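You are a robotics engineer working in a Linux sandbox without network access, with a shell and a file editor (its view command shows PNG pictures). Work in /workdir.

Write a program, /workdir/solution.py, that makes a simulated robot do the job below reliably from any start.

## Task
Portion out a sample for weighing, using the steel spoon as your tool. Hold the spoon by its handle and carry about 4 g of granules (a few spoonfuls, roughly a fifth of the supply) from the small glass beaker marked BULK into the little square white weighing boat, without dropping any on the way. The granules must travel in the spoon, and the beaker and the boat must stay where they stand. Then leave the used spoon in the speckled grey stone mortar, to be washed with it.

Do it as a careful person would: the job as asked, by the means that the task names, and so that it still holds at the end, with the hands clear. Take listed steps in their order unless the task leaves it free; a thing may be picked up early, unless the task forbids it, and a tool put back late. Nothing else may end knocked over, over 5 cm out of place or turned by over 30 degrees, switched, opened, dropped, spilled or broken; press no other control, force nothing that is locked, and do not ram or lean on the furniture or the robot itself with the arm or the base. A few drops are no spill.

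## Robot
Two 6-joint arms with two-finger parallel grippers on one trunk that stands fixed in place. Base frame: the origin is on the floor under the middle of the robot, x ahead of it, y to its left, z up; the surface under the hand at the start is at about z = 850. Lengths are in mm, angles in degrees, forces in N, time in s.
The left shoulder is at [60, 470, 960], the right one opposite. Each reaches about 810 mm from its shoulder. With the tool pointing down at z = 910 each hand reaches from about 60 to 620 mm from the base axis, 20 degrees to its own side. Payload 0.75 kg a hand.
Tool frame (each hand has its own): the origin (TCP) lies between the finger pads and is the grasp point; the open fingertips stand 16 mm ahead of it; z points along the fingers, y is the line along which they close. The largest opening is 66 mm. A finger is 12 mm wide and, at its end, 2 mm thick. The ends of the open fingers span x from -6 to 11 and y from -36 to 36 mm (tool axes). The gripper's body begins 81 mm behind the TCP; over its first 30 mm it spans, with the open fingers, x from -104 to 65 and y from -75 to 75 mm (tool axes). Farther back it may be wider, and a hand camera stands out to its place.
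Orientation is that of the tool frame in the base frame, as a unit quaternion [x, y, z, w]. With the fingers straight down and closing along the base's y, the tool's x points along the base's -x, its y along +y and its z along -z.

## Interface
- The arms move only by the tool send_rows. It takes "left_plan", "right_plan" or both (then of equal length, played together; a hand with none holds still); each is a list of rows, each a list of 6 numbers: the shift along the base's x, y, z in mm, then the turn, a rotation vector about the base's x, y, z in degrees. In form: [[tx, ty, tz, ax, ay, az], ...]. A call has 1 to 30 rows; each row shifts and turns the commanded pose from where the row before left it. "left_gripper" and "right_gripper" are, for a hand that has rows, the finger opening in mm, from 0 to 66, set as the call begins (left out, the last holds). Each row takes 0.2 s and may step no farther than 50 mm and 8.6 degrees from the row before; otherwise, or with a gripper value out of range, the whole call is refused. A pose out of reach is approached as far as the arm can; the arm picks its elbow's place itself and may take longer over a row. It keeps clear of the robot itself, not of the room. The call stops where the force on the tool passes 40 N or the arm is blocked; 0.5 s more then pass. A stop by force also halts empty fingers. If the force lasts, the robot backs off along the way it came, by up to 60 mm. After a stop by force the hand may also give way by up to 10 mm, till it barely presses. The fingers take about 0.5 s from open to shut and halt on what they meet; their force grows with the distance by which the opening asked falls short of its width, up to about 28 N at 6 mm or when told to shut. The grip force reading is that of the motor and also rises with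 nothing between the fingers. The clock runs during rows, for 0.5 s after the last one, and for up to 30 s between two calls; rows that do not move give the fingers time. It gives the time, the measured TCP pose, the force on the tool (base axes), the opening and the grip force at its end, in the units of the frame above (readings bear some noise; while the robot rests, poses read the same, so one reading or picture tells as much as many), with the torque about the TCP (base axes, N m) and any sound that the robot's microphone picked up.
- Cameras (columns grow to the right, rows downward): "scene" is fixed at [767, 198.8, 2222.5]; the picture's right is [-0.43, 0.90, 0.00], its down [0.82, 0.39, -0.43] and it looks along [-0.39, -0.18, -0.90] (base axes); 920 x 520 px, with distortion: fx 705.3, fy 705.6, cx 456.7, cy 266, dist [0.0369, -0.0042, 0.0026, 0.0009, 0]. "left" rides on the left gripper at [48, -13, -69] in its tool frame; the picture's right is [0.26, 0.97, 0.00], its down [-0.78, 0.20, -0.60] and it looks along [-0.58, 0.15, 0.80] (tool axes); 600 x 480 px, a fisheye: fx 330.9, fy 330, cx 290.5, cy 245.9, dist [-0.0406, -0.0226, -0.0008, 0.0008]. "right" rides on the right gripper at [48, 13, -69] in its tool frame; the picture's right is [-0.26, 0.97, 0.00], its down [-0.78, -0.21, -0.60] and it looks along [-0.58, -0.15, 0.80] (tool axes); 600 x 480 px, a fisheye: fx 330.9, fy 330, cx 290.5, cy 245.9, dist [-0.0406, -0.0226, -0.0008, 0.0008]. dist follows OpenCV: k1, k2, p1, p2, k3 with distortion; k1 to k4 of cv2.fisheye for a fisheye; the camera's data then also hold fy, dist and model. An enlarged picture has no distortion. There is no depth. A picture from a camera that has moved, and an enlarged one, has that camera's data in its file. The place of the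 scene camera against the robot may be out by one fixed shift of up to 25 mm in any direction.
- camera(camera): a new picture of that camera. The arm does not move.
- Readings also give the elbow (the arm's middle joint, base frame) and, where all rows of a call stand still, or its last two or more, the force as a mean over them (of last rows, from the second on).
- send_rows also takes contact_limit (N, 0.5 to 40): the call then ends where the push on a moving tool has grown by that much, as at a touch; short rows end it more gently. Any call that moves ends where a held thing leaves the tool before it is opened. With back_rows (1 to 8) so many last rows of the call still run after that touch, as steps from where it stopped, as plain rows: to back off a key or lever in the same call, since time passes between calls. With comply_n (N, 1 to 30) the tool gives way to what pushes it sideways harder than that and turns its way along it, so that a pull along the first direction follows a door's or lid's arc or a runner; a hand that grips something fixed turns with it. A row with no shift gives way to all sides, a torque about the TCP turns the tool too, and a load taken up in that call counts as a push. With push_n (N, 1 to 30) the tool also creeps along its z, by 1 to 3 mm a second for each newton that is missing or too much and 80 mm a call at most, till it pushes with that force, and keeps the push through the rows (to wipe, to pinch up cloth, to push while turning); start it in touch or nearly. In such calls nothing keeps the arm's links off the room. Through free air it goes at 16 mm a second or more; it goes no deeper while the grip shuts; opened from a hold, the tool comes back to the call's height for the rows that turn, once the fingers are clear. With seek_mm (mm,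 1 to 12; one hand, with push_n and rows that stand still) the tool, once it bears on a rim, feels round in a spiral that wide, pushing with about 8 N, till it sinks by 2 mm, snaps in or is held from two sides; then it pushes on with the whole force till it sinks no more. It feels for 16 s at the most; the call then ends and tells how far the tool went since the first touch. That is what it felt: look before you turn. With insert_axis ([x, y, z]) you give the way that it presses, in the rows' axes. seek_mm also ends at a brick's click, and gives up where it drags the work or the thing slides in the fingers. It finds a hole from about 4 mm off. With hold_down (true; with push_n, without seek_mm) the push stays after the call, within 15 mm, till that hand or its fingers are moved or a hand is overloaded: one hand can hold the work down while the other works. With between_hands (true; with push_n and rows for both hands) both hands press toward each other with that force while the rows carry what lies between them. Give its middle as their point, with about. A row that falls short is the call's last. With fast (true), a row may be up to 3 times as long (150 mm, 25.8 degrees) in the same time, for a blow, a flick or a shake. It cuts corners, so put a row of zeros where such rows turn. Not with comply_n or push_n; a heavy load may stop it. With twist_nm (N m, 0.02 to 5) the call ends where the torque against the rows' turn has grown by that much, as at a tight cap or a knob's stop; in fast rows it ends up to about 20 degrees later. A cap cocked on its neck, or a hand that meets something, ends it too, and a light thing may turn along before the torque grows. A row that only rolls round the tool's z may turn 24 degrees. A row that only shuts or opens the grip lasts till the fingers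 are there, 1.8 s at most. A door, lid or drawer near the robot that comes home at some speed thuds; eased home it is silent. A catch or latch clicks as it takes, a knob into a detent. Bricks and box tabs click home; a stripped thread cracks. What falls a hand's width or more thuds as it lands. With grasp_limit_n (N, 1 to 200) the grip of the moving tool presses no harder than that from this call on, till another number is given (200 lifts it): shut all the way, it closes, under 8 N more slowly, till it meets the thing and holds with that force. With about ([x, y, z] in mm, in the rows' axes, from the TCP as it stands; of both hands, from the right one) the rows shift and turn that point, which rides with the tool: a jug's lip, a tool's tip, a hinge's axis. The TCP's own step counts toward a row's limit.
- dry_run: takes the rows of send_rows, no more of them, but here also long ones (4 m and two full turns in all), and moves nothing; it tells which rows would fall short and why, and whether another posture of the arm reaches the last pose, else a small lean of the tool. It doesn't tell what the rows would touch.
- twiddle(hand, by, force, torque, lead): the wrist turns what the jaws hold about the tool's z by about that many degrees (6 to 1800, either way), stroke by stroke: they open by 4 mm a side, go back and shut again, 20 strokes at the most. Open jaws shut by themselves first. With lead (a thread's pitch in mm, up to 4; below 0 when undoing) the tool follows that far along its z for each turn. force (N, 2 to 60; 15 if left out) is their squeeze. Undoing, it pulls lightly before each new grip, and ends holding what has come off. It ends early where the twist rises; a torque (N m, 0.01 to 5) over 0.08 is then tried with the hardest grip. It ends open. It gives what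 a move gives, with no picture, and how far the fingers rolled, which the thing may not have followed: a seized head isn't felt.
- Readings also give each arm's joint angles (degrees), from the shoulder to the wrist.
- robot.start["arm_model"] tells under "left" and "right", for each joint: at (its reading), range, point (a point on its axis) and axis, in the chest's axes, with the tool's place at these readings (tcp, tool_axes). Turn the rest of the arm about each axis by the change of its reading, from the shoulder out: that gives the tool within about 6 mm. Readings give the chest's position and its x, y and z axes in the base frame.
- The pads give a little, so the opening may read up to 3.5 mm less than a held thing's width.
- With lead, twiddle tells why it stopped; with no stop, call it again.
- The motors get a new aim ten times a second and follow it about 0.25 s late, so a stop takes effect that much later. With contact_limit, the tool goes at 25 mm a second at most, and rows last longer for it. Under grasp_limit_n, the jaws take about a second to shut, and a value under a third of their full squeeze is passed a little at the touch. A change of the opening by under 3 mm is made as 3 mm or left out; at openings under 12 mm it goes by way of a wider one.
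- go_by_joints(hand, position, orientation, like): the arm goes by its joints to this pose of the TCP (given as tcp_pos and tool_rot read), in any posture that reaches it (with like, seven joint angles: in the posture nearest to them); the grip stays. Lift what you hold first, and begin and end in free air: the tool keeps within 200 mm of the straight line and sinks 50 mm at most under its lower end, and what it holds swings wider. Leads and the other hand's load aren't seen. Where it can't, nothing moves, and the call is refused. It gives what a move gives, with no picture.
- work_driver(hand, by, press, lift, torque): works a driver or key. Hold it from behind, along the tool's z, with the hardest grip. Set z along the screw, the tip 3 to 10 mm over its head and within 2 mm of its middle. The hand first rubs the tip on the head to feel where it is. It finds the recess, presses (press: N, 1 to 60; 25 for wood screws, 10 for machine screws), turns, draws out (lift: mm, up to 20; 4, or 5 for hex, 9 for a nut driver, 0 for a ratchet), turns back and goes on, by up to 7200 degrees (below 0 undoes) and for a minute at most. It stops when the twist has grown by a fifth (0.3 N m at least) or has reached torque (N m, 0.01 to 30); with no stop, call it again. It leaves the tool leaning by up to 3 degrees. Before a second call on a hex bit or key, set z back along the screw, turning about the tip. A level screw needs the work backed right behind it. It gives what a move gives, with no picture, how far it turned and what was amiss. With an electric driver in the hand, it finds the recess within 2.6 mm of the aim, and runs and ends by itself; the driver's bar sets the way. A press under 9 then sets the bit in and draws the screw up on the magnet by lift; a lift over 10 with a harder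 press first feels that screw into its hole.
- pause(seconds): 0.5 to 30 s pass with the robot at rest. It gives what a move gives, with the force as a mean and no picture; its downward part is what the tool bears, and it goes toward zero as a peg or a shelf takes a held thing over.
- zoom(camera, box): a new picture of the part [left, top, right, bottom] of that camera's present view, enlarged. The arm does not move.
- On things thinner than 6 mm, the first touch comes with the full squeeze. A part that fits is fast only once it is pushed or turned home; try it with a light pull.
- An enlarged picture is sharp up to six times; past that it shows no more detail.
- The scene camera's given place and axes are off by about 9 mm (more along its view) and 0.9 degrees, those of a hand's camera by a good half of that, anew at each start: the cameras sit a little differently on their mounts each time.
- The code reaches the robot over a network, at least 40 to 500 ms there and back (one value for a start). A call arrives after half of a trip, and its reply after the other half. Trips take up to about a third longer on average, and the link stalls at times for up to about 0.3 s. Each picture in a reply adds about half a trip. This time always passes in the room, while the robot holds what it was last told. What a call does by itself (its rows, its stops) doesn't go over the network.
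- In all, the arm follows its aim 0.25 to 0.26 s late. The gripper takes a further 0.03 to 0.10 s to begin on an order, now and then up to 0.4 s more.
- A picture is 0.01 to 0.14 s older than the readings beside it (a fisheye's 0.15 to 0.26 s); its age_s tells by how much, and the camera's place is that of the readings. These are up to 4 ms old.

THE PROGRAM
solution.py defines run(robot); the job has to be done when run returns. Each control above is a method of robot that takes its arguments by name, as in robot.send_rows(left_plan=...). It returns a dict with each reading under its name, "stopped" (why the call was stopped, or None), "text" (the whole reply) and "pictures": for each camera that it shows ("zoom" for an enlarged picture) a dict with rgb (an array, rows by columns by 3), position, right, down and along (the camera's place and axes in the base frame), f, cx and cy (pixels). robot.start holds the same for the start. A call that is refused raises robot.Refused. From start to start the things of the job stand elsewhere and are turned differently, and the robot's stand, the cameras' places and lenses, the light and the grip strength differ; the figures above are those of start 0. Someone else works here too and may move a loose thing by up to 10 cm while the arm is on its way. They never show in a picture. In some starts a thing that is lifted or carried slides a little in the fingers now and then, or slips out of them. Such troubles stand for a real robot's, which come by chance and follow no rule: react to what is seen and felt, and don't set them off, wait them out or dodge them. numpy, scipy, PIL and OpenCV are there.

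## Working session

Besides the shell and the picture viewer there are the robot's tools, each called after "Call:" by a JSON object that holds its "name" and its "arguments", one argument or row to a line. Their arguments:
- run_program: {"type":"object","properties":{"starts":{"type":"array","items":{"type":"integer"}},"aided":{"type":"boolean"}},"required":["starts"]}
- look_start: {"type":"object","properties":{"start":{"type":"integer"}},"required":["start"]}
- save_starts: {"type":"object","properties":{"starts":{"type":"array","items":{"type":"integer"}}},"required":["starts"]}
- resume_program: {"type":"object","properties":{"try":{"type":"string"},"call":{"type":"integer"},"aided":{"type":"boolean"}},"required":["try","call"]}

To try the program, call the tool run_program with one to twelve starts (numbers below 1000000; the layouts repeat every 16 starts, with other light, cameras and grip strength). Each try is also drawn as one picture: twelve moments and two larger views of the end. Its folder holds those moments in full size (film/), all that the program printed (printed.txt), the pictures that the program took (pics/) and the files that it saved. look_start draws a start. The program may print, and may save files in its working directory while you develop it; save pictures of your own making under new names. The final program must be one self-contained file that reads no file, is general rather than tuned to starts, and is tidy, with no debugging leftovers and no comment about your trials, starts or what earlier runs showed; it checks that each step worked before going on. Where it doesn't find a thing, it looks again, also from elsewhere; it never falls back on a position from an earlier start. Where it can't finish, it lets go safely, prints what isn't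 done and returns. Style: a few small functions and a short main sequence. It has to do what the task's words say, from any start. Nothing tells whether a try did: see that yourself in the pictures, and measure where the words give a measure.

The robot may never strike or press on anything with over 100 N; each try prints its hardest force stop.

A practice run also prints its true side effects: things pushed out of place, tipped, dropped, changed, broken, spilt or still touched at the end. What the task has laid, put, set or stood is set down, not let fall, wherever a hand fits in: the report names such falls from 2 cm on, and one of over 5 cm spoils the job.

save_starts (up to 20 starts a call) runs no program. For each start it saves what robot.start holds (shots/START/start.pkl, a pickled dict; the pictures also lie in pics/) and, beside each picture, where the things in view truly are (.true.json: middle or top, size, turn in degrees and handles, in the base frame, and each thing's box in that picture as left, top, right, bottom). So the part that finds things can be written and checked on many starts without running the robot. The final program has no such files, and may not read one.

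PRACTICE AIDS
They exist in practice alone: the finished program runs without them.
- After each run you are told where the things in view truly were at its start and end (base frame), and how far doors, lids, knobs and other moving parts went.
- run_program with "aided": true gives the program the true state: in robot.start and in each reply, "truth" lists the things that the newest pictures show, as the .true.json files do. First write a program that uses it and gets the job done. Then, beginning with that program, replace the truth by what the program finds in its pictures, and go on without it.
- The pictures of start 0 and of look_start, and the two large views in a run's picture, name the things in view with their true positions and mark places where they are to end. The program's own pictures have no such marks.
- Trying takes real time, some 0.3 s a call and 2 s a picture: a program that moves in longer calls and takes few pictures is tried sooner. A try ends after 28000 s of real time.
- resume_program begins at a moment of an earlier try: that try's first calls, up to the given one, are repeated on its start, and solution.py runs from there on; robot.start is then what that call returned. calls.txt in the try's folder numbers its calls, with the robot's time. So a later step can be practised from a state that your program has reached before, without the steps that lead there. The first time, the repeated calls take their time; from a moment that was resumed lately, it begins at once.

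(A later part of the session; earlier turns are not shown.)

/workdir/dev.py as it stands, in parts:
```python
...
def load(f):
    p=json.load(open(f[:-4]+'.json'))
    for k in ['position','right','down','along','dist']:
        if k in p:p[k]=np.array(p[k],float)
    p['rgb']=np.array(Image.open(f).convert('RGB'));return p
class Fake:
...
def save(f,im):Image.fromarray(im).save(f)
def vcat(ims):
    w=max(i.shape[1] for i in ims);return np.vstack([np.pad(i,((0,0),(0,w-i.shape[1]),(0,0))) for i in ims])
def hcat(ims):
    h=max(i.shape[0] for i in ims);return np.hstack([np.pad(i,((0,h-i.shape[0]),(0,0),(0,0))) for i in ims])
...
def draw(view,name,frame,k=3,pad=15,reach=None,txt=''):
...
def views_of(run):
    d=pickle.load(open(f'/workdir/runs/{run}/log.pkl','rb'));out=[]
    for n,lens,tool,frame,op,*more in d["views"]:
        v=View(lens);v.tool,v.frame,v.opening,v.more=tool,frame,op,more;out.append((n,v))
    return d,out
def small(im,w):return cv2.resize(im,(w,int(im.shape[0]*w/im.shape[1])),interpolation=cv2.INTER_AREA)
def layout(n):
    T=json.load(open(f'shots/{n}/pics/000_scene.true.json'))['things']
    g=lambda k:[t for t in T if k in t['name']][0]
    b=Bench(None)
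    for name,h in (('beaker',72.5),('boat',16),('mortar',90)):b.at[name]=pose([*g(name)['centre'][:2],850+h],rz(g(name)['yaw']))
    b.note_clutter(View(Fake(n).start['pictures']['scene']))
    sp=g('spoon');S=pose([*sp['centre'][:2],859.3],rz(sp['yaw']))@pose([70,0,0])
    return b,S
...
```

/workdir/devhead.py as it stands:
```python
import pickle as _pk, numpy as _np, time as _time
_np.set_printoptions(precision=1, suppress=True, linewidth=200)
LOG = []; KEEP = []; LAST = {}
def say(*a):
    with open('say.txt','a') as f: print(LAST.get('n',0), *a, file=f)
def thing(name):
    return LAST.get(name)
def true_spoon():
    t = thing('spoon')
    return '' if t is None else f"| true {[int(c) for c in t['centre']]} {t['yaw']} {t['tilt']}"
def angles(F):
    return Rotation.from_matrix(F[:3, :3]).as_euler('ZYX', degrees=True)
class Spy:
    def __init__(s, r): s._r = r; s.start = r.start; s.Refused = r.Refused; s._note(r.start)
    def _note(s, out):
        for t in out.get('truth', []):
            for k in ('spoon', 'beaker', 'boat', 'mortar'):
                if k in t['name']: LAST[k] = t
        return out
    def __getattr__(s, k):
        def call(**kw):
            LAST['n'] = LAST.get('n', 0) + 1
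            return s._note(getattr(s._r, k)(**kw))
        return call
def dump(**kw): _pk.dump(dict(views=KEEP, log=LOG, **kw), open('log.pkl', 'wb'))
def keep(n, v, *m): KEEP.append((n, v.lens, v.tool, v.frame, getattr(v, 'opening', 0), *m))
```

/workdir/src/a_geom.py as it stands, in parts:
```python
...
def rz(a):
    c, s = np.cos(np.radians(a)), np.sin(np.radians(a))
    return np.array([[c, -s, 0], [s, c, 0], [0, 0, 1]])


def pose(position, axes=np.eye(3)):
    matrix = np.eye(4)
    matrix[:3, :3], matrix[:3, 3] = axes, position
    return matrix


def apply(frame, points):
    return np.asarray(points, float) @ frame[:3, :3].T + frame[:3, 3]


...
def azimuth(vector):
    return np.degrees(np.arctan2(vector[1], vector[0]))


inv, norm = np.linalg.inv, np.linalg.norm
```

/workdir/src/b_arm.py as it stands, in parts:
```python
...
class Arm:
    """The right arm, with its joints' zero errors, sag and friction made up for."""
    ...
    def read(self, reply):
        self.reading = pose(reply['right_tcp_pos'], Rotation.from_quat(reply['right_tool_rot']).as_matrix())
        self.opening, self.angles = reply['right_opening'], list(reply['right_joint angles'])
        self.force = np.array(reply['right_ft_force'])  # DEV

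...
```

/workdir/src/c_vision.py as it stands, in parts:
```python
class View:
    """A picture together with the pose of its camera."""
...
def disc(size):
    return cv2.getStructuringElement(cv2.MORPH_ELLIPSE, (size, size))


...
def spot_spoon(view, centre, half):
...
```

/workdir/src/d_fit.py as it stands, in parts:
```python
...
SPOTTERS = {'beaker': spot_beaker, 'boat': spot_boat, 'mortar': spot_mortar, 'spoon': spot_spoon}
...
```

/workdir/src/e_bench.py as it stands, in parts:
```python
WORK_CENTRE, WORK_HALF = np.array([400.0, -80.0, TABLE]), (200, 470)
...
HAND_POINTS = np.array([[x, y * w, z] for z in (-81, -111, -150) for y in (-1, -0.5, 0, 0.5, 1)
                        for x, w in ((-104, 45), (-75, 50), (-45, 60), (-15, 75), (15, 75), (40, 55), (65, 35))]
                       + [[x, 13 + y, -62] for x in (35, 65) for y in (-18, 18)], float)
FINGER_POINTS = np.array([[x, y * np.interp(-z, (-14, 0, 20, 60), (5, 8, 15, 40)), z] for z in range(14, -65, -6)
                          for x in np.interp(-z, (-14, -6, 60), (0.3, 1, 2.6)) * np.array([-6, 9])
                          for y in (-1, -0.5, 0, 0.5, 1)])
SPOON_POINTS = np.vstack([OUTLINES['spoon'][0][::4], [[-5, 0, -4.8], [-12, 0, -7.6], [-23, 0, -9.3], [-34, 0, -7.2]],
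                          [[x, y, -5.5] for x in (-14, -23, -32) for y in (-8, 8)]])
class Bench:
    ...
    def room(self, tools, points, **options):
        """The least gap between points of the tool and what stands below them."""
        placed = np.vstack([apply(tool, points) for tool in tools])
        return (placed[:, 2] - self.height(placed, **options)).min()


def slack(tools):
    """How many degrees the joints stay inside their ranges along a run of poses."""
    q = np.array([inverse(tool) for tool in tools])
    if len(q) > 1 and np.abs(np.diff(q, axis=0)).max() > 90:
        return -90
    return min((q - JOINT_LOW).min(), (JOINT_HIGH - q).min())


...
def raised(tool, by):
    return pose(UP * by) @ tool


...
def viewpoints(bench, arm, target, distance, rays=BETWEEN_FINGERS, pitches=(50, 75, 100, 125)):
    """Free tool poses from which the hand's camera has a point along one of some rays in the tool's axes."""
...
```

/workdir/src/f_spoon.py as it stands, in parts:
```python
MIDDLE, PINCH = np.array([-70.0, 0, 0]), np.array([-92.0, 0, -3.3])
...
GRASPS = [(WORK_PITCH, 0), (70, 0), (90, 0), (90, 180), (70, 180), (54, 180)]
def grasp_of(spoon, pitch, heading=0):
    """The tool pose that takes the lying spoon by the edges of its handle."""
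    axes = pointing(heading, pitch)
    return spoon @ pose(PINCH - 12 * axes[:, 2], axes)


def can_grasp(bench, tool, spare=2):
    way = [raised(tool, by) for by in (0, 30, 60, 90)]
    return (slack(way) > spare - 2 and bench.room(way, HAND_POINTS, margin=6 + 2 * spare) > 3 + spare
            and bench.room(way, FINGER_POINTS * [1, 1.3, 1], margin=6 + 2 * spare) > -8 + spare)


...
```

```bash
cd /workdir && head -12 runs/030_start105/say.txt | cut -c1-200; grep -A3 "STOP" runs/030_start111/say.txt | cut -c1-200; grep "misses\|pushed\|mortar" runs/030_start111/say.txt | cut -c1-200; python rep.py 030
```

```text
22 calibration 18 [ 0.  -0.1 -0.  -1.5 -0.1 -0.8] [-1.5  5.9  2.2] [442.7 -71.4 924.4] [286.3 -43.  867.9] 0.4
25 boat [-0.3  0.2 -0.4] 0.96 [284.0, -41.0, 858.0]
27 boat [ 1.5  0.3 -0.1] 0.96 [284.0, -41.0, 858.0]
29 boat [-1.6 -0.8 -0.1] 1.0 [284.0, -41.0, 858.0]
29 grams 0.0 [0. 0. 0.] reach 22.5
34 lying [ 475.7 -341.7  861.2] [145.4   0.1  -2.3] 0.91 | true [476, -339, 857] 146.0 0
37 lying [ 483.1 -339.1  861. ] [ 32.    0.  -10.8] 0.18 | true [569, -342, 857] 139.0 13
42 lying [ 200.8 -465.3  860.3] [-89.2  -0.3 -25.6] 0.4 | true [569, -342, 857] 139.0 13
47 boat [ 1.   1.2 -0.1] 0.99 [284.0, -41.0, 858.0]
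49 boat [-0.3 -1.5 -0.3] 1.0 [284.0, -41.0, 858.0]
51 boat [0.9 1.4 0.1] 0.99 [284.0, -41.0, 858.0]
51 grams 0.0 [0. 0. 0.] reach 22.5
75 STOP [ 36.2  33.   74.7 -15.6 104.1 -22.7] stopped in row 1 (right hand): the force on the tool changed by as much as was asked; the commanded pose now lies on the row's line, as far along as the t
76 stay [ 36.2  33.   74.7 -15.6 104.1 -22.7]
78 held 1 0.86 open 6.1 pinch [ 1.4  0.9 12.9] [-0.8 -0.9 -0.5] mid [ 394.5 -304.3  959.8] [-120.6   -0.2    1.8] | true [400, -299, 961] -120.0 4
80 boat [-0.   1.6 -0.1] 0.99 [481.0, 36.0, 858.0]
--
148 STOP [ 34.5  40.5  56.7  26.8  57.  129.9] stopped in row 1 (right hand): the force on the tool changed by as much as was asked; the commanded pose now lies on the row's line, as far along as the 
149 stay [ 34.5  40.6  56.4  26.9  57.3 129.9]
151 held 1 0.86 open 5.9 pinch [ 0.2  1.  12.9] [-0.9 -0.2  1.8] mid [540.7 -23.6 962.4] [73.8 -0.   2. ] | true [543, -20, 963] 75.0 4
153 boat [-0.   0.2  0.1] 1.0 [481.0, 36.0, 858.0]
98 misses [ 0.4 -0.3 -0. ] [-0.2  0.8  0.5] [ 0.1 -0.6  1.3] [ 0.5  0.1 -1. ] [ 0.3 -0.9  0.3]
101 pushed 3.1
131 misses [ 1.4 -0.4  2.2] [0.8 0.1 0.7] [-0.7 -0.2  0.4] [ 0.1 -0.   0.4] [ 0.2  1.1 -1.4]
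134 pushed 1.5
171 misses [0.7 0.4 1.4] [0.1 0.7 1.9] [0.3 0.7 0.3] [ 0.4 -0.2 -0.5] [-0.3 -1.3 -0.1]
174 pushed 3.1
204 misses [ 0.7 -0.7  0.7] [-0.2  0.3  1. ] [ 0.2  0.1 -0. ] [ 0.3 -0.6 -0.4] [-0.5 -0.6 -0.8]
207 pushed 2.0
236 misses [ 0.4  1.2 -0.2] [-0.7  1.2 -2.6] [ 0.3  0.  -1.2] [-0.   0.1  0.2] [ 0.6 -0.5 -0.1]
239 pushed 2.7
258 mortar [-2.1 -1.1  0.1] 0.99 [374.0, 175.0, 895.0]
258 mortar way 619 (140, 56, -60, 24) [80.6 22.6 13.1]
030_start105 g ['0.0', '0.0', '0.0'] push [] over 0 takes 0 minshare 0 chg [] stops 0 strays 0
030_start111 g ['0.0', '1.45', '2.4', '2.54', '3.28', '3.78'] push ['3.1', '1.5', '3.1', '2.0', '2.7'] over 107.0 takes 2 minshare 0.67 chg ['1175'] stops 2 strays 3
```

View /workdir/runs/030_start105/film.png

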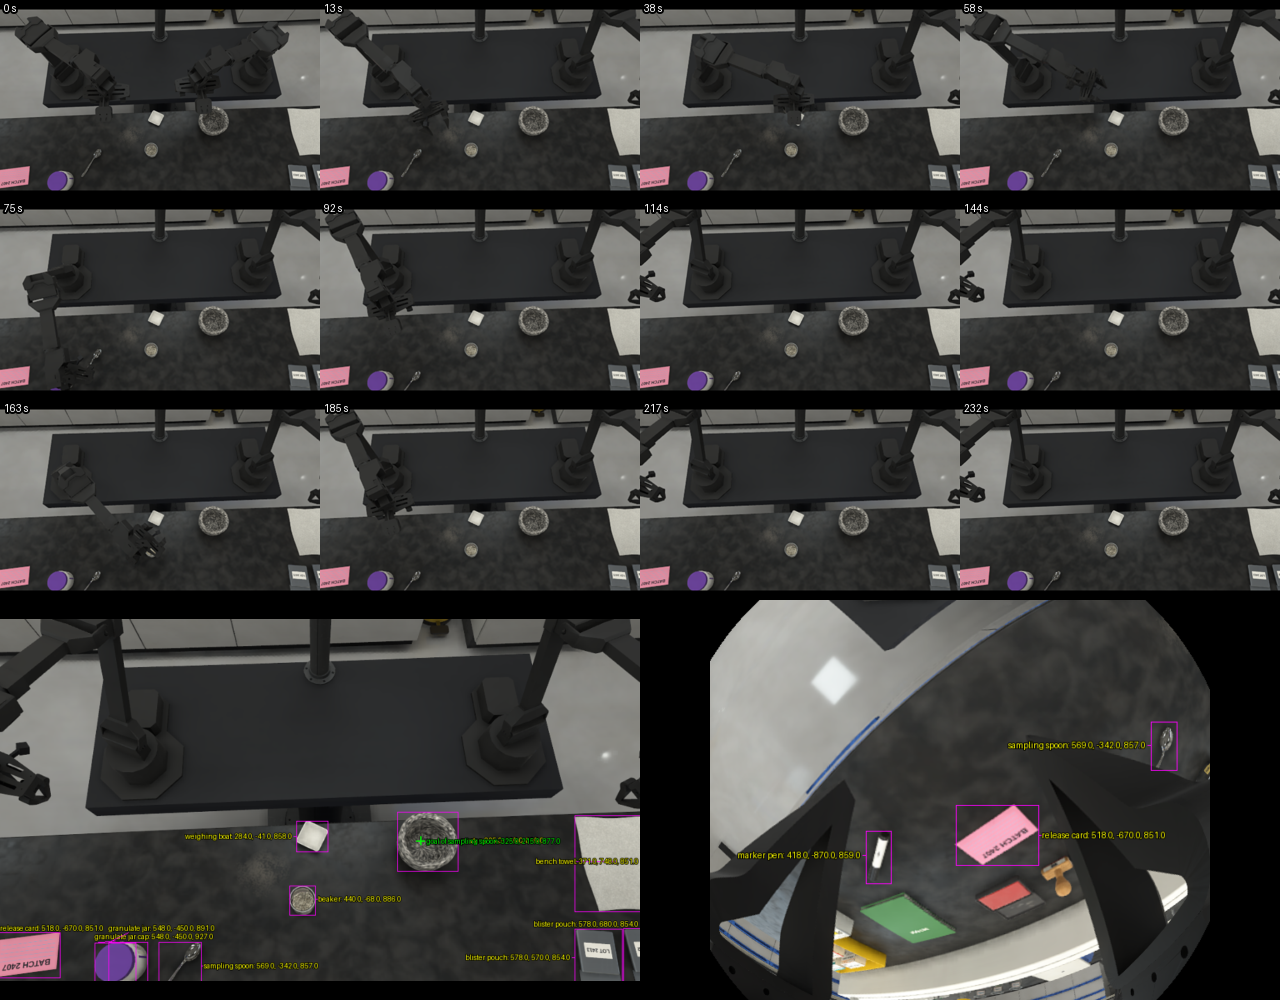

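```bash
cd /workdir && sed -n 30,46p runs/030_start105/calls.txt; ls runs/030_start105/pics | head -70 | tr '\n' ' '; grep lying runs/028_start105/say.txt; grep -h lying runs/02[4-7]_*/say.txt | grep true | awk '{print $NF}' | sort | uniq -c
```

```text
30 69.4 s send_rows
31 69.8 s camera
32 74.3 s send_rows
33 74.7 s camera
34 75.3 s zoom
35 78.7 s send_rows
36 79.1 s camera
37 79.7 s zoom
38 83.5 s send_rows
39 83.9 s camera
40 87.2 s send_rows
41 87.5 s camera
42 88.3 s zoom
43 92.1 s send_rows
44 92.5 s camera
45 94.3 s send_rows
46 98.0 s send_rows
000_left.json 000_left.png 000_right.json 000_right.png 000_scene.json 000_scene.png 004_scene.json 004_scene.png 008_right.json 008_right.png 011_right.json 011_right.png 013_right.json 013_right.png 016_right.json 016_right.png 019_right.json 019_right.png 022_right.json 022_right.png 024_right.json 024_right.png 027_right.json 027_right.png 029_right.json 029_right.png 031_zoom.json 031_zoom.png 033_zoom.json 033_zoom.png 036_zoom.json 036_zoom.png 038_zoom.json 038_zoom.png 041_scene.json 041_scene.png 043_right.json 043_right.png 044_zoom.json 044_zoom.png 047_right.json 047_right.png 048_zoom.json 048_zoom.png 051_scene.json 051_scene.png 053_right.json 053_right.png 054_zoom.json 054_zoom.png 057_right.json 057_right.png 061_zoom.json 061_zoom.png 063_zoom.json 063_zoom.png 066_zoom.json 066_zoom.png 069_scene.json 069_scene.png 071_right.json 071_right.png 072_zoom.json 072_zoom.png 075_right.json 075_right.png 078_zoom.json 078_zoom.png 081_zoom.json 081_zoom.png 34 lying [ 475.7 -341.7  860.3] [145.7   0.   -2.2] 0.91 
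38 lying [ 474.5 -341.6  860.4] [145.5   0.   -2.8] 0.94 
68 lying [ 431.5 -271.5  860.3] [160.    0.    2.5] 0.92 
     13 0
      3 18
      1 5
```

```bash
cd /workdir && cat > t.py <<'E'
exec(open('dev.py').read())
r='runs/030_start105/pics/'
ims=[load(r+f)['rgb'] for f in ('051_scene.png','047_right.png','057_right.png')]
save('v/a.png',vcat([ims[0],hcat(ims[1:])]))
d=pickle.load(open('runs/030_start105/log.pkl','rb'))
for f in ('041_scene.png','051_scene.png','069_scene.png'):
    v=View(load(r+f));s,F,_=spot_spoon(v,WORK_CENTRE,WORK_HALF);print(s,apply(F,MIDDLE),azimuth(F[:3,0]))
    s,F,_=spot_spoon(v,np.array([560,-340,850.]),40);print('   ',s,apply(F,MIDDLE),azimuth(F[:3,0]))
E
python t.py
```

```text
2.4428733189900718 [ 482.5 -353.   859.3] 148.0
    1.0363938411076865 [ 517.5 -375.   859.3] -32.00000000000001
1.5488821268081665 [ 215.5 -449.   859.3] 88.0
    1.3495537638664246 [ 573.  -357.   859.3] 140.0
1.5577974915504456 [ 215.5 -450.5  859.3] 88.0
    1.367405652999878 [ 573.  -357.   859.3] 140.0
```

View /workdir/v/a.png

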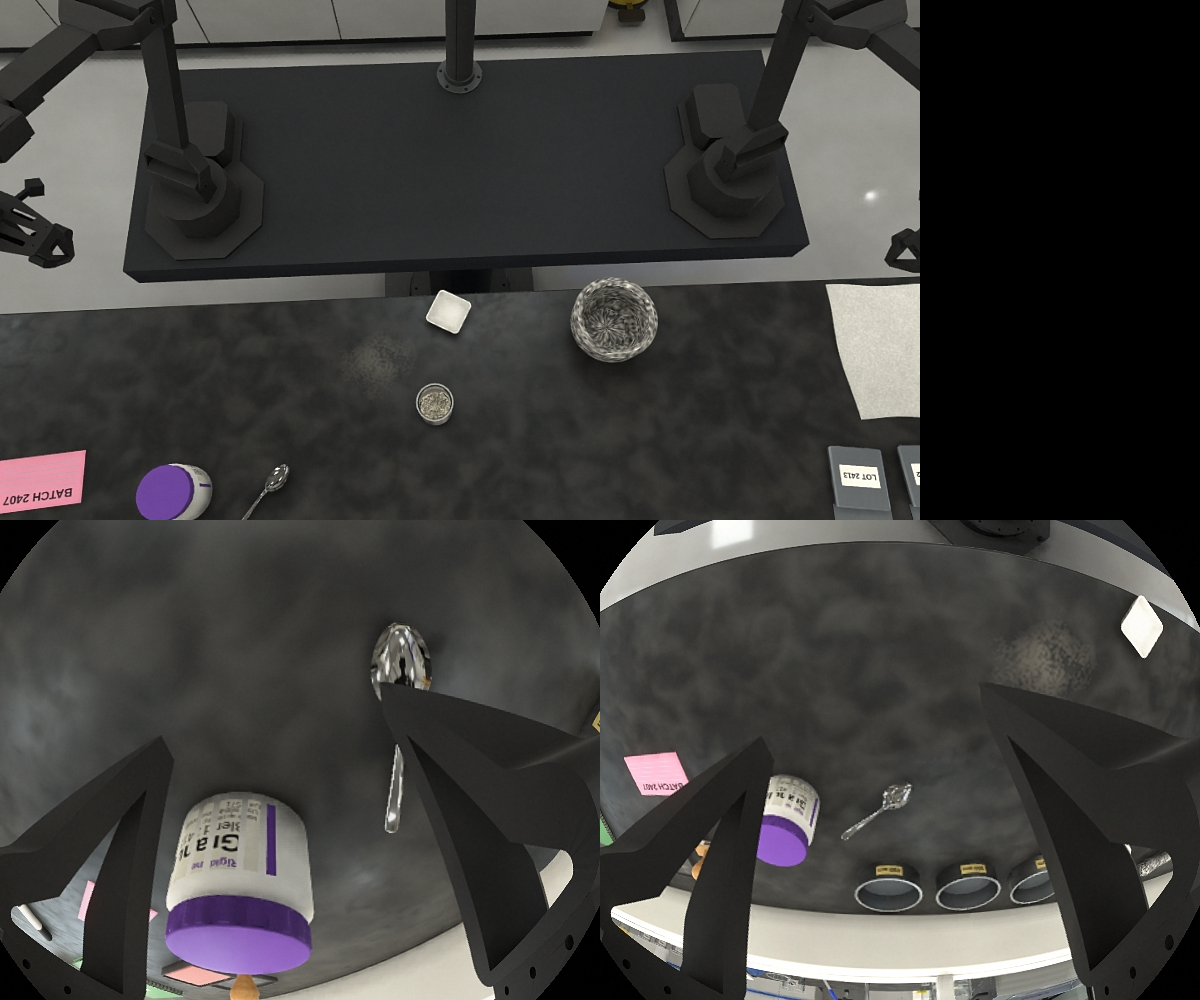

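```bash
cd /workdir && cat > t.py <<'E'
exec(open('dev.py').read())
import re
for r in sorted(glob.glob('runs/0[23]*_start*')):
    if not os.path.exists(r+'/say.txt'):continue
    prev=None
    for l in open(r+'/say.txt'):
        w=l.split()
        if w[1] in('shut','held'):prev=None
        if w[1]=='lying':
            x=np.array([float(a) for a in re.findall(r'-?\d+\.\d*',l.split('|')[0])])
            if x[6]>.52:
                if prev is not None and norm(x[:2]-prev[:2])>8:print(r[5:],w[0],prev[[0,1,3]],x[[0,1,3,5]],norm(x[:2]-prev[:2]).round())
                prev=x
a=Arm(Fake(0))
rng=np.random.default_rng(0)
for n in range(16):
    b,S=layout(n);res=[]
    for k in range(40):
        ang=rng.uniform(0,360);d=rng.uniform(60,100)
        S2=pose(rz(ang)@[d,0,0])@S@pose(MIDDLE,rz(rng.uniform(-20,20)))@pose(-MIDDLE)
        P=apply(S2,SPOON_POINTS)
        if any((norm(P[:,:2]-b.at[nm][:2,3],axis=1)<r+10).any() for nm,r in(('boat',40),('beaker',28),('mortar',65))) or P[:,0].min()<215:continue
        if np.isfinite(b.clutter.query(P[:,:2],distance_upper_bound=8)[0]).any():continue
        try:viewpoints(b,a,apply(S2,MIDDLE),180,pitches=(55,70));v=1
        except Trouble:v=0
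        g=next((i for i,g in enumerate(GRASPS) if can_grasp(b,grasp_of(S2,*g))),-1)
        res.append((v,g,*apply(S2,MIDDLE)[:2],azimuth(S2[:3,0])))
    res=np.array(res);print(n,apply(S,MIDDLE)[:2].round(),round(azimuth(S[:3,0])),len(res),'noview',(res[:,0]==0).sum(),'grasps',[(res[:,1]==i).sum().item() for i in range(-1,6)],res[res[:,1]<0][:4,2:].round().tolist())
E
python t.py
```

```text
027_start38 37 [ 321.1 -196.4  -88.2] [ 295.3 -285.8  -88.8   14.7] 93.0
028_start102 42 [ 324.4 -196.1  -88.5] [ 323.9 -287.4  -88.4   -3. ] 91.0
028_start103 44 [ 273.5 -333.7   -6.2] [ 270.4 -395.    -7.    14. ] 61.0
029_start115 44 [ 281.1 -265.1  113.7] [ 321.  -332.7  113.5   -2.2] 78.0
0 [ 358. -390.] 176 24 noview 0 grasps [0, 8, 7, 9, 0, 0, 0] []
1 [ 345. -227.] -76 37 noview 0 grasps [0, 12, 16, 9, 0, 0, 0] []
2 [ 407. -250.] -123 40 noview 0 grasps [0, 20, 13, 7, 0, 0, 0] []
3 [ 282. -270.] 113 23 noview 0 grasps [2, 18, 1, 0, 0, 2, 0] [[261.0, -367.0, 116.0], [260.0, -361.0, 120.0]]
4 [ 353. -270.] -111 36 noview 0 grasps [0, 7, 15, 13, 0, 0, 1] []
5 [ 394. -388.] -53 39 noview 0 grasps [1, 14, 15, 5, 0, 2, 2] [[425.0, -296.0, -65.0]]
6 [ 323. -188.] -88 23 noview 0 grasps [0, 7, 10, 6, 0, 0, 0] []
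7 [ 278. -333.] -6 18 noview 0 grasps [0, 1, 17, 0, 0, 0, 0] []
8 [ 341. -200.] 107 38 noview 0 grasps [0, 38, 0, 0, 0, 0, 0] []
9 [ 476. -339.] 146 35 noview 0 grasps [2, 3, 5, 20, 0, 3, 2] [[513.0, -405.0, 161.0], [551.0, -392.0, 139.0]]
10 [ 373. -271.] 117 38 noview 0 grasps [0, 23, 8, 7, 0, 0, 0] []
11 [ 365. -379.] -18 37 noview 0 grasps [3, 8, 16, 6, 1, 1, 2] [[324.0, -307.0, -36.0], [360.0, -314.0, 1.0], [351.0, -304.0, -18.0]]
12 [ 381. -347.] 167 20 noview 0 grasps [0, 6, 3, 11, 0, 0, 0] []
13 [ 314. -372.] -4 23 noview 0 grasps [0, 7, 14, 0, 2, 0, 0] []
14 [ 391. -313.] 135 39 noview 0 grasps [0, 10, 14, 15, 0, 0, 0] []
15 [ 351. -250.] -100 28 noview 0 grasps [0, 6, 7, 14, 0, 0, 1] []
```

```bash
cd /workdir && cat > t.py <<'E'
exec(open('dev.py').read())
for n,x,y,yaw in ((3,261,-367,116),(5,425,-296,-65),(9,513,-405,161),(9,551,-392,139),(11,324,-307,-36),(11,360,-314,1),(9,569,-342,139)):
    b,S=layout(n);S2=pose([x,y,859.3],rz(yaw))@pose(-MIDDLE);print(n,x,y,yaw,b.at['beaker'][:2,3])
    for sl in (0,-30,20):
      out=[]
      for g in GRASPS:
        tool=grasp_of(S2@pose([sl,0,0]),*g);way=[raised(tool,by) for by in (0,30,60,90)]
        out.append([round(slack(way)),round(b.room(way,HAND_POINTS,margin=10)),round(b.room(way,FINGER_POINTS*[1,1.3,1],margin=10))])
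      print('  ',sl,out)
b,S=layout(3);print(b.clutter.data[(b.clutter.data[:,0]<330)&(b.clutter.data[:,1]<0)].round())
b,S=layout(9);c=b.clutter.data;print(c[(np.abs(c[:,1]+450)<90)].round().T)
E
python t.py
```

```text
3 261 -367 116 [294. -87.]
   0 [[23, -2, -69], [20, -4, -74], [18, 7, -76], [18, -12, -70], [18, -4, -73], [19, -30, -72]]
   -30 [[26, 20, -44], [22, 15, -49], [18, 7, -64], [18, 7, -58], [17, -4, -68], [17, -30, -73]]
   20 [[21, -20, -77], [18, -4, -68], [18, 7, -58], [18, -12, -64], [19, -4, -37], [21, -30, 3]]
5 425 -296 -65 [ 455. -244.]
   0 [[37, 4, -58], [43, 16, -54], [46, 26, -50], [46, 8, -50], [46, 15, -48], [41, 14, -41]]
   -30 [[34, 4, -36], [41, 26, -42], [46, 26, -50], [46, 26, -50], [47, 15, -54], [43, 14, -58]]
   20 [[39, 0, -54], [44, 16, -49], [46, 26, -32], [46, 8, -38], [45, 15, -23], [40, 20, 3]]
9 513 -405 161 [440. -68.]
   0 [[-17, -72, -86], [13, -34, -84], [36, 7, -82], [14, -12, -82], [24, -4, -80], [14, 12, -78]]
   -30 [[-17, -72, -89], [-1, -34, -88], [31, 7, -88], [12, -12, -88], [21, -4, -88], [14, -6, -89]]
   20 [[-6, -72, -73], [17, -34, -63], [39, 7, -22], [15, -12, -34], [26, 6, 4], [14, 20, 3]]
9 551 -392 139 [440. -68.]
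   0 [[-17, -72, -77], [8, -34, -74], [29, 7, -70], [29, -12, -70], [37, -4, -61], [34, -6, -44]]
   -30 [[-17, -72, -73], [-17, -34, -68], [24, 7, -70], [24, -12, -64], [33, -4, -74], [33, -6, -77]]
   20 [[-17, -72, -69], [16, -34, -63], [32, 7, -46], [32, -12, -52], [38, -4, 4], [34, 12, 3]]
11 324 -307 -36 [ 358. -254.]
   0 [[27, -30, 3], [29, 8, -17], [33, 26, -26], [33, 26, -26], [38, 16, -33], [33, 14, -36]]
   -30 [[28, -30, 3], [29, 8, 4], [31, 26, -8], [31, 26, -2], [35, 6, -27], [36, 0, -36]]
   20 [[27, -30, -24], [29, 26, -23], [34, 26, -26], [34, 26, -26], [41, 15, -23], [32, 14, -24]]
11 360 -314 1 [ 358. -254.]
   0 [[13, -6, 3], [20, 35, -17], [16, 26, -26], [36, 26, -26], [33, 16, -38], [18, 14, -41]]
   -30 [[9, -30, 3], [18, 8, 4], [19, 26, -8], [31, 26, 4], [34, 6, -27], [21, 0, -41]]
   20 [[12, 20, -24], [20, 26, -29], [15, 26, -26], [40, 26, -26], [31, 15, -27], [16, 14, -24]]
9 569 -342 139 [440. -68.]
   0 [[-17, -72, -5], [-17, -34, 4], [21, 7, 4], [21, 7, 4], [31, 58, 4], [33, 20, 3]]
   -30 [[-17, -72, -22], [-17, -34, -10], [9, 7, 4], [9, 7, 2], [28, 7, 4], [30, 20, 3]]
   20 [[-17, -72, 3], [-1, -34, 4], [26, 49, 4], [26, 49, 4], [33, 58, 4], [34, 20, 3]]
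[[ 232. -428.]
 [ 244. -428.]
 [ 232. -416.]
 [ 244. -416.]
 [ 232. -404.]
 [ 244. -404.]]
[[ 568.  580.  592.  604.  616.  628.  640.  652.  664.  676.  688.  700.  712.  724.  736.  748.  532.  544.  556.  568.  580.  592.  604.  616.  628.  640.  652.
   664.  676.  688.  700.  712.  724.  736.  748.  520.  532.  544.  556.  568.  580.  592.  604.  616.  628.  640.  652.  664.  676.  688.  700.  712.  724.  520.
   532.  544.  556.  568.  580.  592.  604.  616.  628.  640.  652.  664.  676.  688.  700.  520.  532.  544.  556.  568.  580.  592.  604.  616.  628.  640.  652.
   664.  520.  532.  544.  556.  568.  580.  592.  604.  616.  628.  532.  544.  556.  568.  580.  544.  556.  568.  544.  556.]
 [-536. -536. -536. -536. -536. -536. -536. -536. -536. -536. -536. -536. -536. -536. -536. -536. -524. -524. -524. -524. -524. -524. -524. -524. -524. -524. -524.
  -524. -524. -524. -524. -524. -524. -524. -524. -512. -512. -512. -512. -512. -512. -512. -512. -512. -512. -512. -512. -512. -512. -512. -512. -512. -512. -500.
  -500. -500. -500. -500. -500. -500. -500. -500. -500. -500. -500. -500. -500. -500. -500. -488. -488. -488. -488. -488. -488. -488. -488. -488. -488. -488. -488.
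  -488. -476. -476. -476. -476. -476. -476. -476. -476. -476. -476. -464. -464. -464. -464. -464. -452. -452. -452. -440. -440.]]
```

```bash
cd /workdir && for f in runs/02[4-9]_*/say.txt runs/03*/say.txt; do grep lying $f | sed 's/|.*//' | awk -v f=$f '{s=$NF; if (s<0.86) print f, $0}'; done | cut -c1-120; cat > t.py <<'E'
exec(open('dev.py').read())
def cands(view,name):
    out=[]
    for x,y in product((300,500),(-430,-195,40,275)):
        s,F,_=SPOTTERS[name](view,np.array([x,y,850.]),(100,120));out.append((round(s,2),*(apply(F,MIDDLE) if name=='spoon' else F[:3,3])[:2].round().tolist()))
    return sorted([o for o in out if o[0]>1],reverse=True)
for r in sorted(glob.glob('runs/029*'))[:6]+['runs/030_start105']:
    f=sorted(glob.glob(r+'/pics/*_scene.png'))[2 if '029' in r else 3];v=View(load(f));t=time.time()
    print(r[5:],cands(v,'spoon'),round(time.time()-t,1))
    for n in('beaker','boat','mortar'):print('     ',n,cands(v,n))
E
python t.py
```

```text
runs/027_start32/say.txt 29 lying [ 355.2 -379.8  856.7] [177.5   0.   -0.4] 0.84 
runs/027_start32/say.txt 32 lying [ 353.4 -379.5  856.8] [177.4  -0.   -0.8] 0.68 
runs/027_start37/say.txt 32 lying [ 387.2 -392.1  861.1] [-53.1  -0.1   0.1] 0.83 
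runs/027_start38/say.txt 32 lying [ 304.  -197.5  853.8] [-96.6  -2.1  62.7] 0.21 
runs/027_start38/say.txt 40 lying [ 295.5 -285.7  858.6] [-88.9   0.1  14.1] 0.83 
runs/028_start102/say.txt 37 lying [ 323.8 -210.6  858.3] [92.9 -0.2 19.5] 0.33 
runs/028_start103/say.txt 38 lying [ 286.3 -344.7  858.5] [-73.6  -0.2   9.7] 0.15 
runs/028_start103/say.txt 69 lying [ 359.3 -410.3  858.5] [-41.5  -0.2 -12.7] 0.84 
runs/029_start108/say.txt 34 lying [ 380.3 -348.3  858.3] [167.5   0.    0.1] 0.7 
runs/029_start108/say.txt 37 lying [ 380.  -348.4  858.3] [167.3  -0.   -0.1] 0.61 
runs/029_start112/say.txt 35 lying [ 355.5 -377.3  859.2] [177.6   0.    1.2] 0.73 
runs/029_start112/say.txt 38 lying [ 354.6 -377.4  859.3] [177.5   0.    1.2] 0.66 
runs/029_start115/say.txt 39 lying [ 291.  -250.   858.8] [-73.6  -0.1   3.2] 0.2 
runs/029_start121/say.txt 37 lying [ 474.5 -343.5  860.1] [145.5   0.   -0.4] 0.71 
runs/029_start121/say.txt 64 lying [ 428.5 -269.1  860.1] [159.7   0.   -1.3] 0.69 
runs/029_start123/say.txt 37 lying [ 369.5 -381.8  857.7] [-17.8  -0.   -0.5] 0.75 
runs/030_start105/say.txt 37 lying [ 483.1 -339.1  861. ] [ 32.    0.  -10.8] 0.18 
runs/030_start105/say.txt 42 lying [ 200.8 -465.3  860.3] [-89.2  -0.3 -25.6] 0.4 
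runs/030_start105/say.txt 56 lying [ 201.5 -461.6  860.3] [-89.3  -0.3 -26.1] 0.37 
runs/030_start105/say.txt 71 lying [ 201.8 -466.9  860.1] [-89.6  -0.4 -27.9] 0.42 
runs/030_start105/say.txt 85 lying [ 202.1 -465.3  860. ] [-90.   -0.5 -30.2] 0.38 
runs/030_start105/say.txt 93 lying [ 200.5 -468.4  859.7] [-90.3  -0.7 -32.7] 0.39 
runs/030_start105/say.txt 101 lying [ 202.5 -463.2  860.1] [-89.7  -0.4 -28.1] 0.39 
runs/030_start105/say.txt 109 lying [ 200.6 -463.   860.4] [-89.   -0.2 -23.6] 0.42 
029_start108 [(2.11, 361.0, -329.0), (1.5, 226.0, 44.0), (1.28, 398.0, -335.0), (1.19, 228.0, 152.0), (1.13, 602.0, 14.0)] 0.8
      beaker [(5.09, 310.0, -233.0), (1.38, 402.0, 88.0), (1.35, 363.0, 135.0), (1.28, 576.0, -301.0), (1.18, 597.0, -381.0), (1.16, 289.0, -310.0)]
      boat [(1.37, 360.0, -24.0)]
      mortar [(np.float64(2.74), 392.0, 104.0), (np.float64(2.59), 398.0, 104.0), (np.float64(1.72), 600.0, 227.0), (np.float64(1.41), 598.0, -103.0), (np.float64(1.3), 294.0, -239.0), (np.float64(1.17), 600.0, -342.0)]
029_start109 [(1.52, 288.0, -392.0), (1.27, 222.0, -247.0), (1.18, 602.0, -3.0), (1.09, 576.0, -551.0)] 0.7
      beaker [(5.54, 360.0, -249.0), (1.39, 328.0, 243.0), (1.24, 330.0, -368.0), (1.15, 594.0, -328.0), (1.03, 598.0, -200.0)]
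      boat [(1.38, 324.0, -12.0)]
      mortar [(np.float64(2.49), 298.0, 227.0), (np.float64(1.36), 340.0, -213.0), (np.float64(1.11), 500.0, -464.0)]
029_start110 [(2.52, 346.0, -316.0), (2.5, 344.0, -314.0), (1.36, 558.0, 39.0), (1.1, 466.0, -508.0)] 0.8
      beaker [(4.76, 207.0, -89.0), (1.36, 534.0, -156.0), (1.21, 577.0, -320.0), (1.21, 566.0, -71.0), (1.18, 214.0, 112.0), (1.16, 226.0, 154.0), (1.12, 294.0, -310.0), (1.1, 574.0, 289.0)]
      boat [(1.38, 314.0, -36.0), (1.05, 223.0, -90.0), (1.03, 480.0, -262.0)]
      mortar [(np.float64(2.5), 232.0, 122.0), (np.float64(1.71), 558.0, 235.0), (np.float64(1.55), 550.0, -85.0), (np.float64(1.49), 550.0, -82.0), (np.float64(1.43), 550.0, -342.0), (np.float64(1.3), 226.0, 153.0), (np.float64(1.13), 220.0, -95.0), (np.float64(1.08), 400.0, -428.0)]
029_start111 [(2.0, 334.0, -271.0), (1.53, 283.0, -402.0), (1.14, 277.0, 370.0), (1.09, 549.0, -515.0)] 0.7
      beaker [(5.16, 347.0, -146.0), (1.34, 325.0, 181.0), (1.18, 346.0, 122.0), (1.03, 570.0, -461.0)]
      boat [(1.4, 462.0, 20.0)]
      mortar [(np.float64(2.12), 360.0, 157.0), (np.float64(2.11), 360.0, 158.0), (np.float64(1.31), 354.0, -159.0), (np.float64(1.22), 398.0, 158.0), (np.float64(1.22), 398.0, 157.0)]
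029_start112 [(2.06, 338.0, -408.0), (1.64, 217.0, -14.0), (1.29, 218.0, -74.0)] 0.7
      beaker [(5.21, 408.0, -229.0), (1.28, 266.0, -398.0), (1.18, 343.0, 150.0), (1.08, 390.0, -221.0), (1.07, 353.0, 159.0)]
      boat [(1.4, 349.0, -48.0), (1.01, 560.0, -322.0), (1.01, 328.0, -226.0)]
      mortar [(np.float64(2.24), 346.0, 171.0), (np.float64(1.94), 346.0, 160.0), (np.float64(1.23), 400.0, -203.0), (np.float64(1.22), 398.0, -201.0), (np.float64(1.18), 482.0, -470.0)]
029_start113 [(1.99, 352.0, -218.0), (1.23, 248.0, -82.0)] 0.7
      beaker [(5.73, 411.0, -59.0), (1.4, 334.0, 213.0), (1.16, 399.0, -62.0), (1.07, 307.0, -231.0)]
      boat [(1.4, 296.0, 32.0)]
      mortar [(np.float64(1.98), 316.0, 245.0), (np.float64(1.2), 378.0, -75.0), (np.float64(1.19), 378.0, -76.0), (np.float64(1.17), 398.0, -75.0), (np.float64(1.16), 398.0, -78.0), (np.float64(1.1), 526.0, -378.0)]
030_start105 [(1.55, 216.0, -449.0), (1.5, 229.0, 397.0), (1.46, 220.0, -218.0), (1.43, 224.0, 146.0), (1.36, 574.0, -358.0)] 0.7
      beaker [(5.34, 451.0, -84.0), (1.6, 453.0, -80.0), (1.39, 358.0, 160.0), (1.32, 367.0, 217.0), (1.3, 540.0, -454.0)]
      boat [(1.36, 296.0, -56.0), (1.07, 442.0, -85.0), (1.01, 442.0, -81.0)]
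      mortar [(np.float64(2.92), 344.0, 195.0), (np.float64(1.67), 348.0, 160.0), (np.float64(1.09), 570.0, -446.0)]
```

```bash
cd /workdir && cat > t.py <<'E'
exec(open('dev.py').read())
ims=[]
for r,k in (('029_start108',1),('029_start112',1),('029_start121',1),('029_start123',1),('030_start105',2),('030_start105',1)):
    d,V=views_of(r);v=[v for n,v in V if n=='lying'][k];print(v.rgb.shape,v.opening)
    ims.append(small(draw(v,'spoon',v.more[0],k=1,pad=60,reach=.8,txt=r),330))
save('v/a.png',hcat([i[:900] for i in ims]))
E
python t.py
```

```text
(600, 600, 3) 66.1
(600, 600, 3) 66.0
(600, 600, 3) 65.9
(600, 600, 3) 66.0
(600, 600, 3) 65.9
(600, 600, 3) 65.9
```

View /workdir/v/a.png

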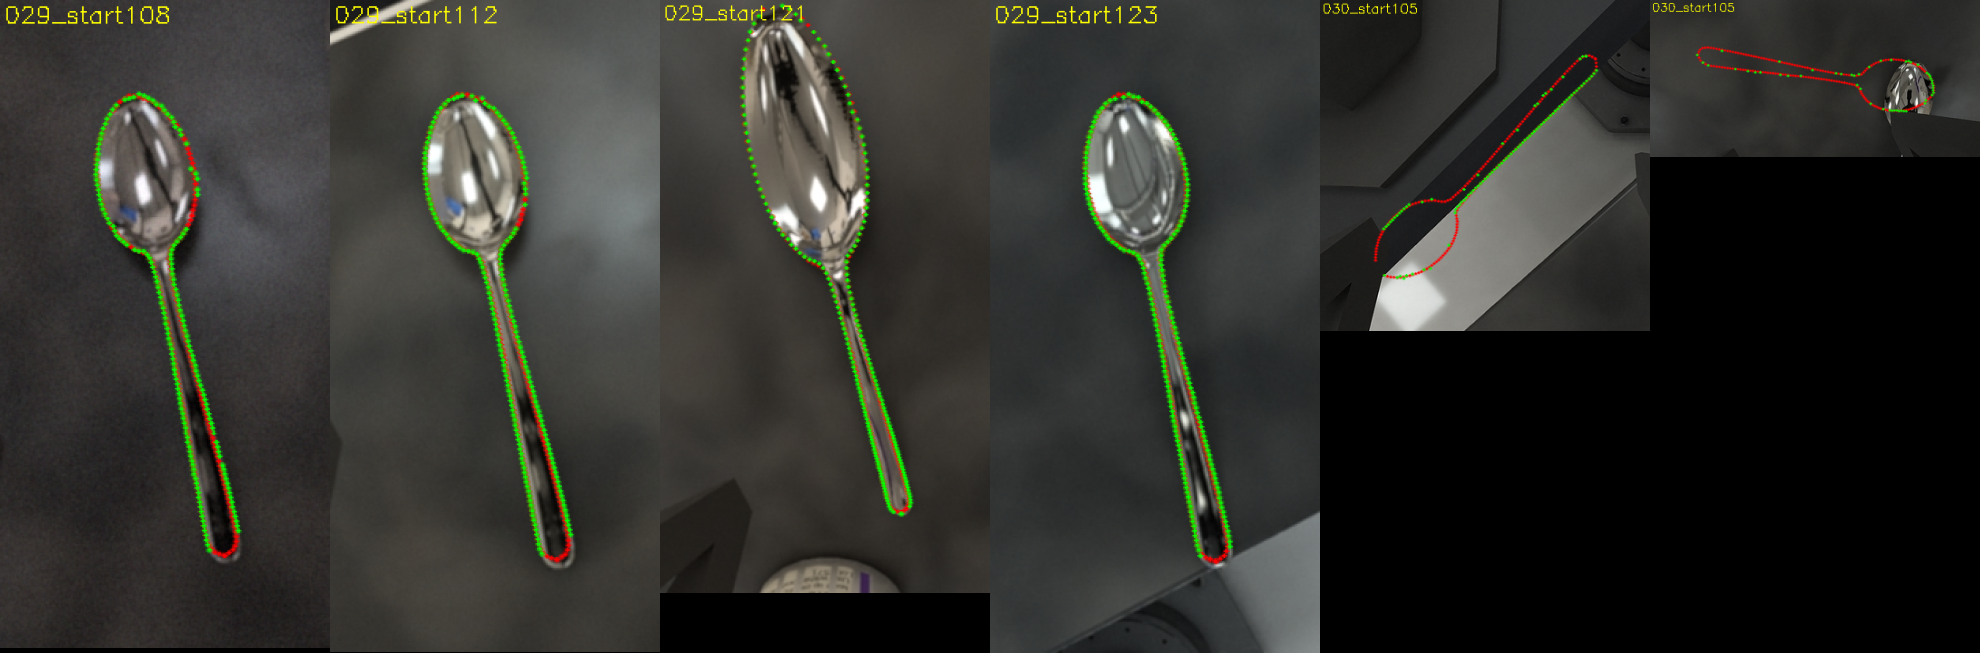

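```bash
cd /workdir && cat > t.py <<'E'
exec(open('dev.py').read())
def slope(im):return np.hypot(cv2.Sobel(im, cv2.CV_32F, 1, 0), cv2.Sobel(im, cv2.CV_32F, 0, 1)) / 4
def mk(k,blur):
    def contrast(image, size):
        ground = cv2.medianBlur(np.clip(image, 0, 255).astype(np.uint8), size).astype(np.float32)
        steps=cv2.dilate(slope(ground),disc(blur)) if blur else slope(ground)
        return np.clip((np.abs(image - ground) + slope(image)-k*steps) / (ground + 15), 0,0.6)
    return contrast
cases=[]
for n in range(32):
    b,S=layout(n);cases.append((n,View(Fake(n).start['pictures']['scene']),apply(S,MIDDLE)))
cases=[]
for r in sorted(glob.glob('runs/02[789]*')):
    n=int(r.split('start')[1]);b,S=layout(n%16)
    cases.append((n,View(load(sorted(glob.glob(r+'/pics/*_scene.png'))[1])),apply(S,MIDDLE)))
cases.append((1105,View(load('runs/030_start105/pics/051_scene.png')),np.array([569,-342,0])))
for k,bl in ((0,0),(1.5,0),(1.5,5),(3,5)):
    contrast=mk(k,bl);R=[]
    for n,v,m in cases:
        tr,fa=0,0
        for x,y in product((300,500),(-430,-195,40,275)):
            s,F,_=spot_spoon(v,np.array([x,y,850.]),(100,120));d=norm((apply(F,MIDDLE)-m)[:2])
            if d<45:tr=max(tr,s)
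            elif d>120:fa=max(fa,s)
        R.append((tr,fa))
    R=np.array(R);print(k,bl,'true',np.sort(R[:,0])[:6],'false',np.sort(R[:,1])[-6:],'ratio',np.sort(R[:,0]/R[:,1])[:6])
E
python t.py
```

```text
0 0 true [0.   1.36 1.5  1.72 1.85 1.87] false [1.56 1.58 1.66 1.69 1.71 2.14] ratio [0.   0.88 1.05 1.13 1.17 1.17]
1.5 0 true [0.   1.45 1.72 1.98 2.03 2.04] false [1.2  1.34 1.57 1.69 1.97 2.29] ratio [0.   1.03 1.07 1.36 1.48 1.76]
1.5 5 true [0.   1.51 1.86 2.11 2.14 2.19] false [1.22 1.24 1.36 1.88 1.95 2.24] ratio [0.   1.12 1.13 1.34 1.69 1.8 ]
3 5 true [0.   0.   1.58 2.02 2.19 2.27] false [1.26 1.4  1.46 1.78 1.85 1.91] ratio [0.   0.   1.25 1.35 1.5  1.62]
```

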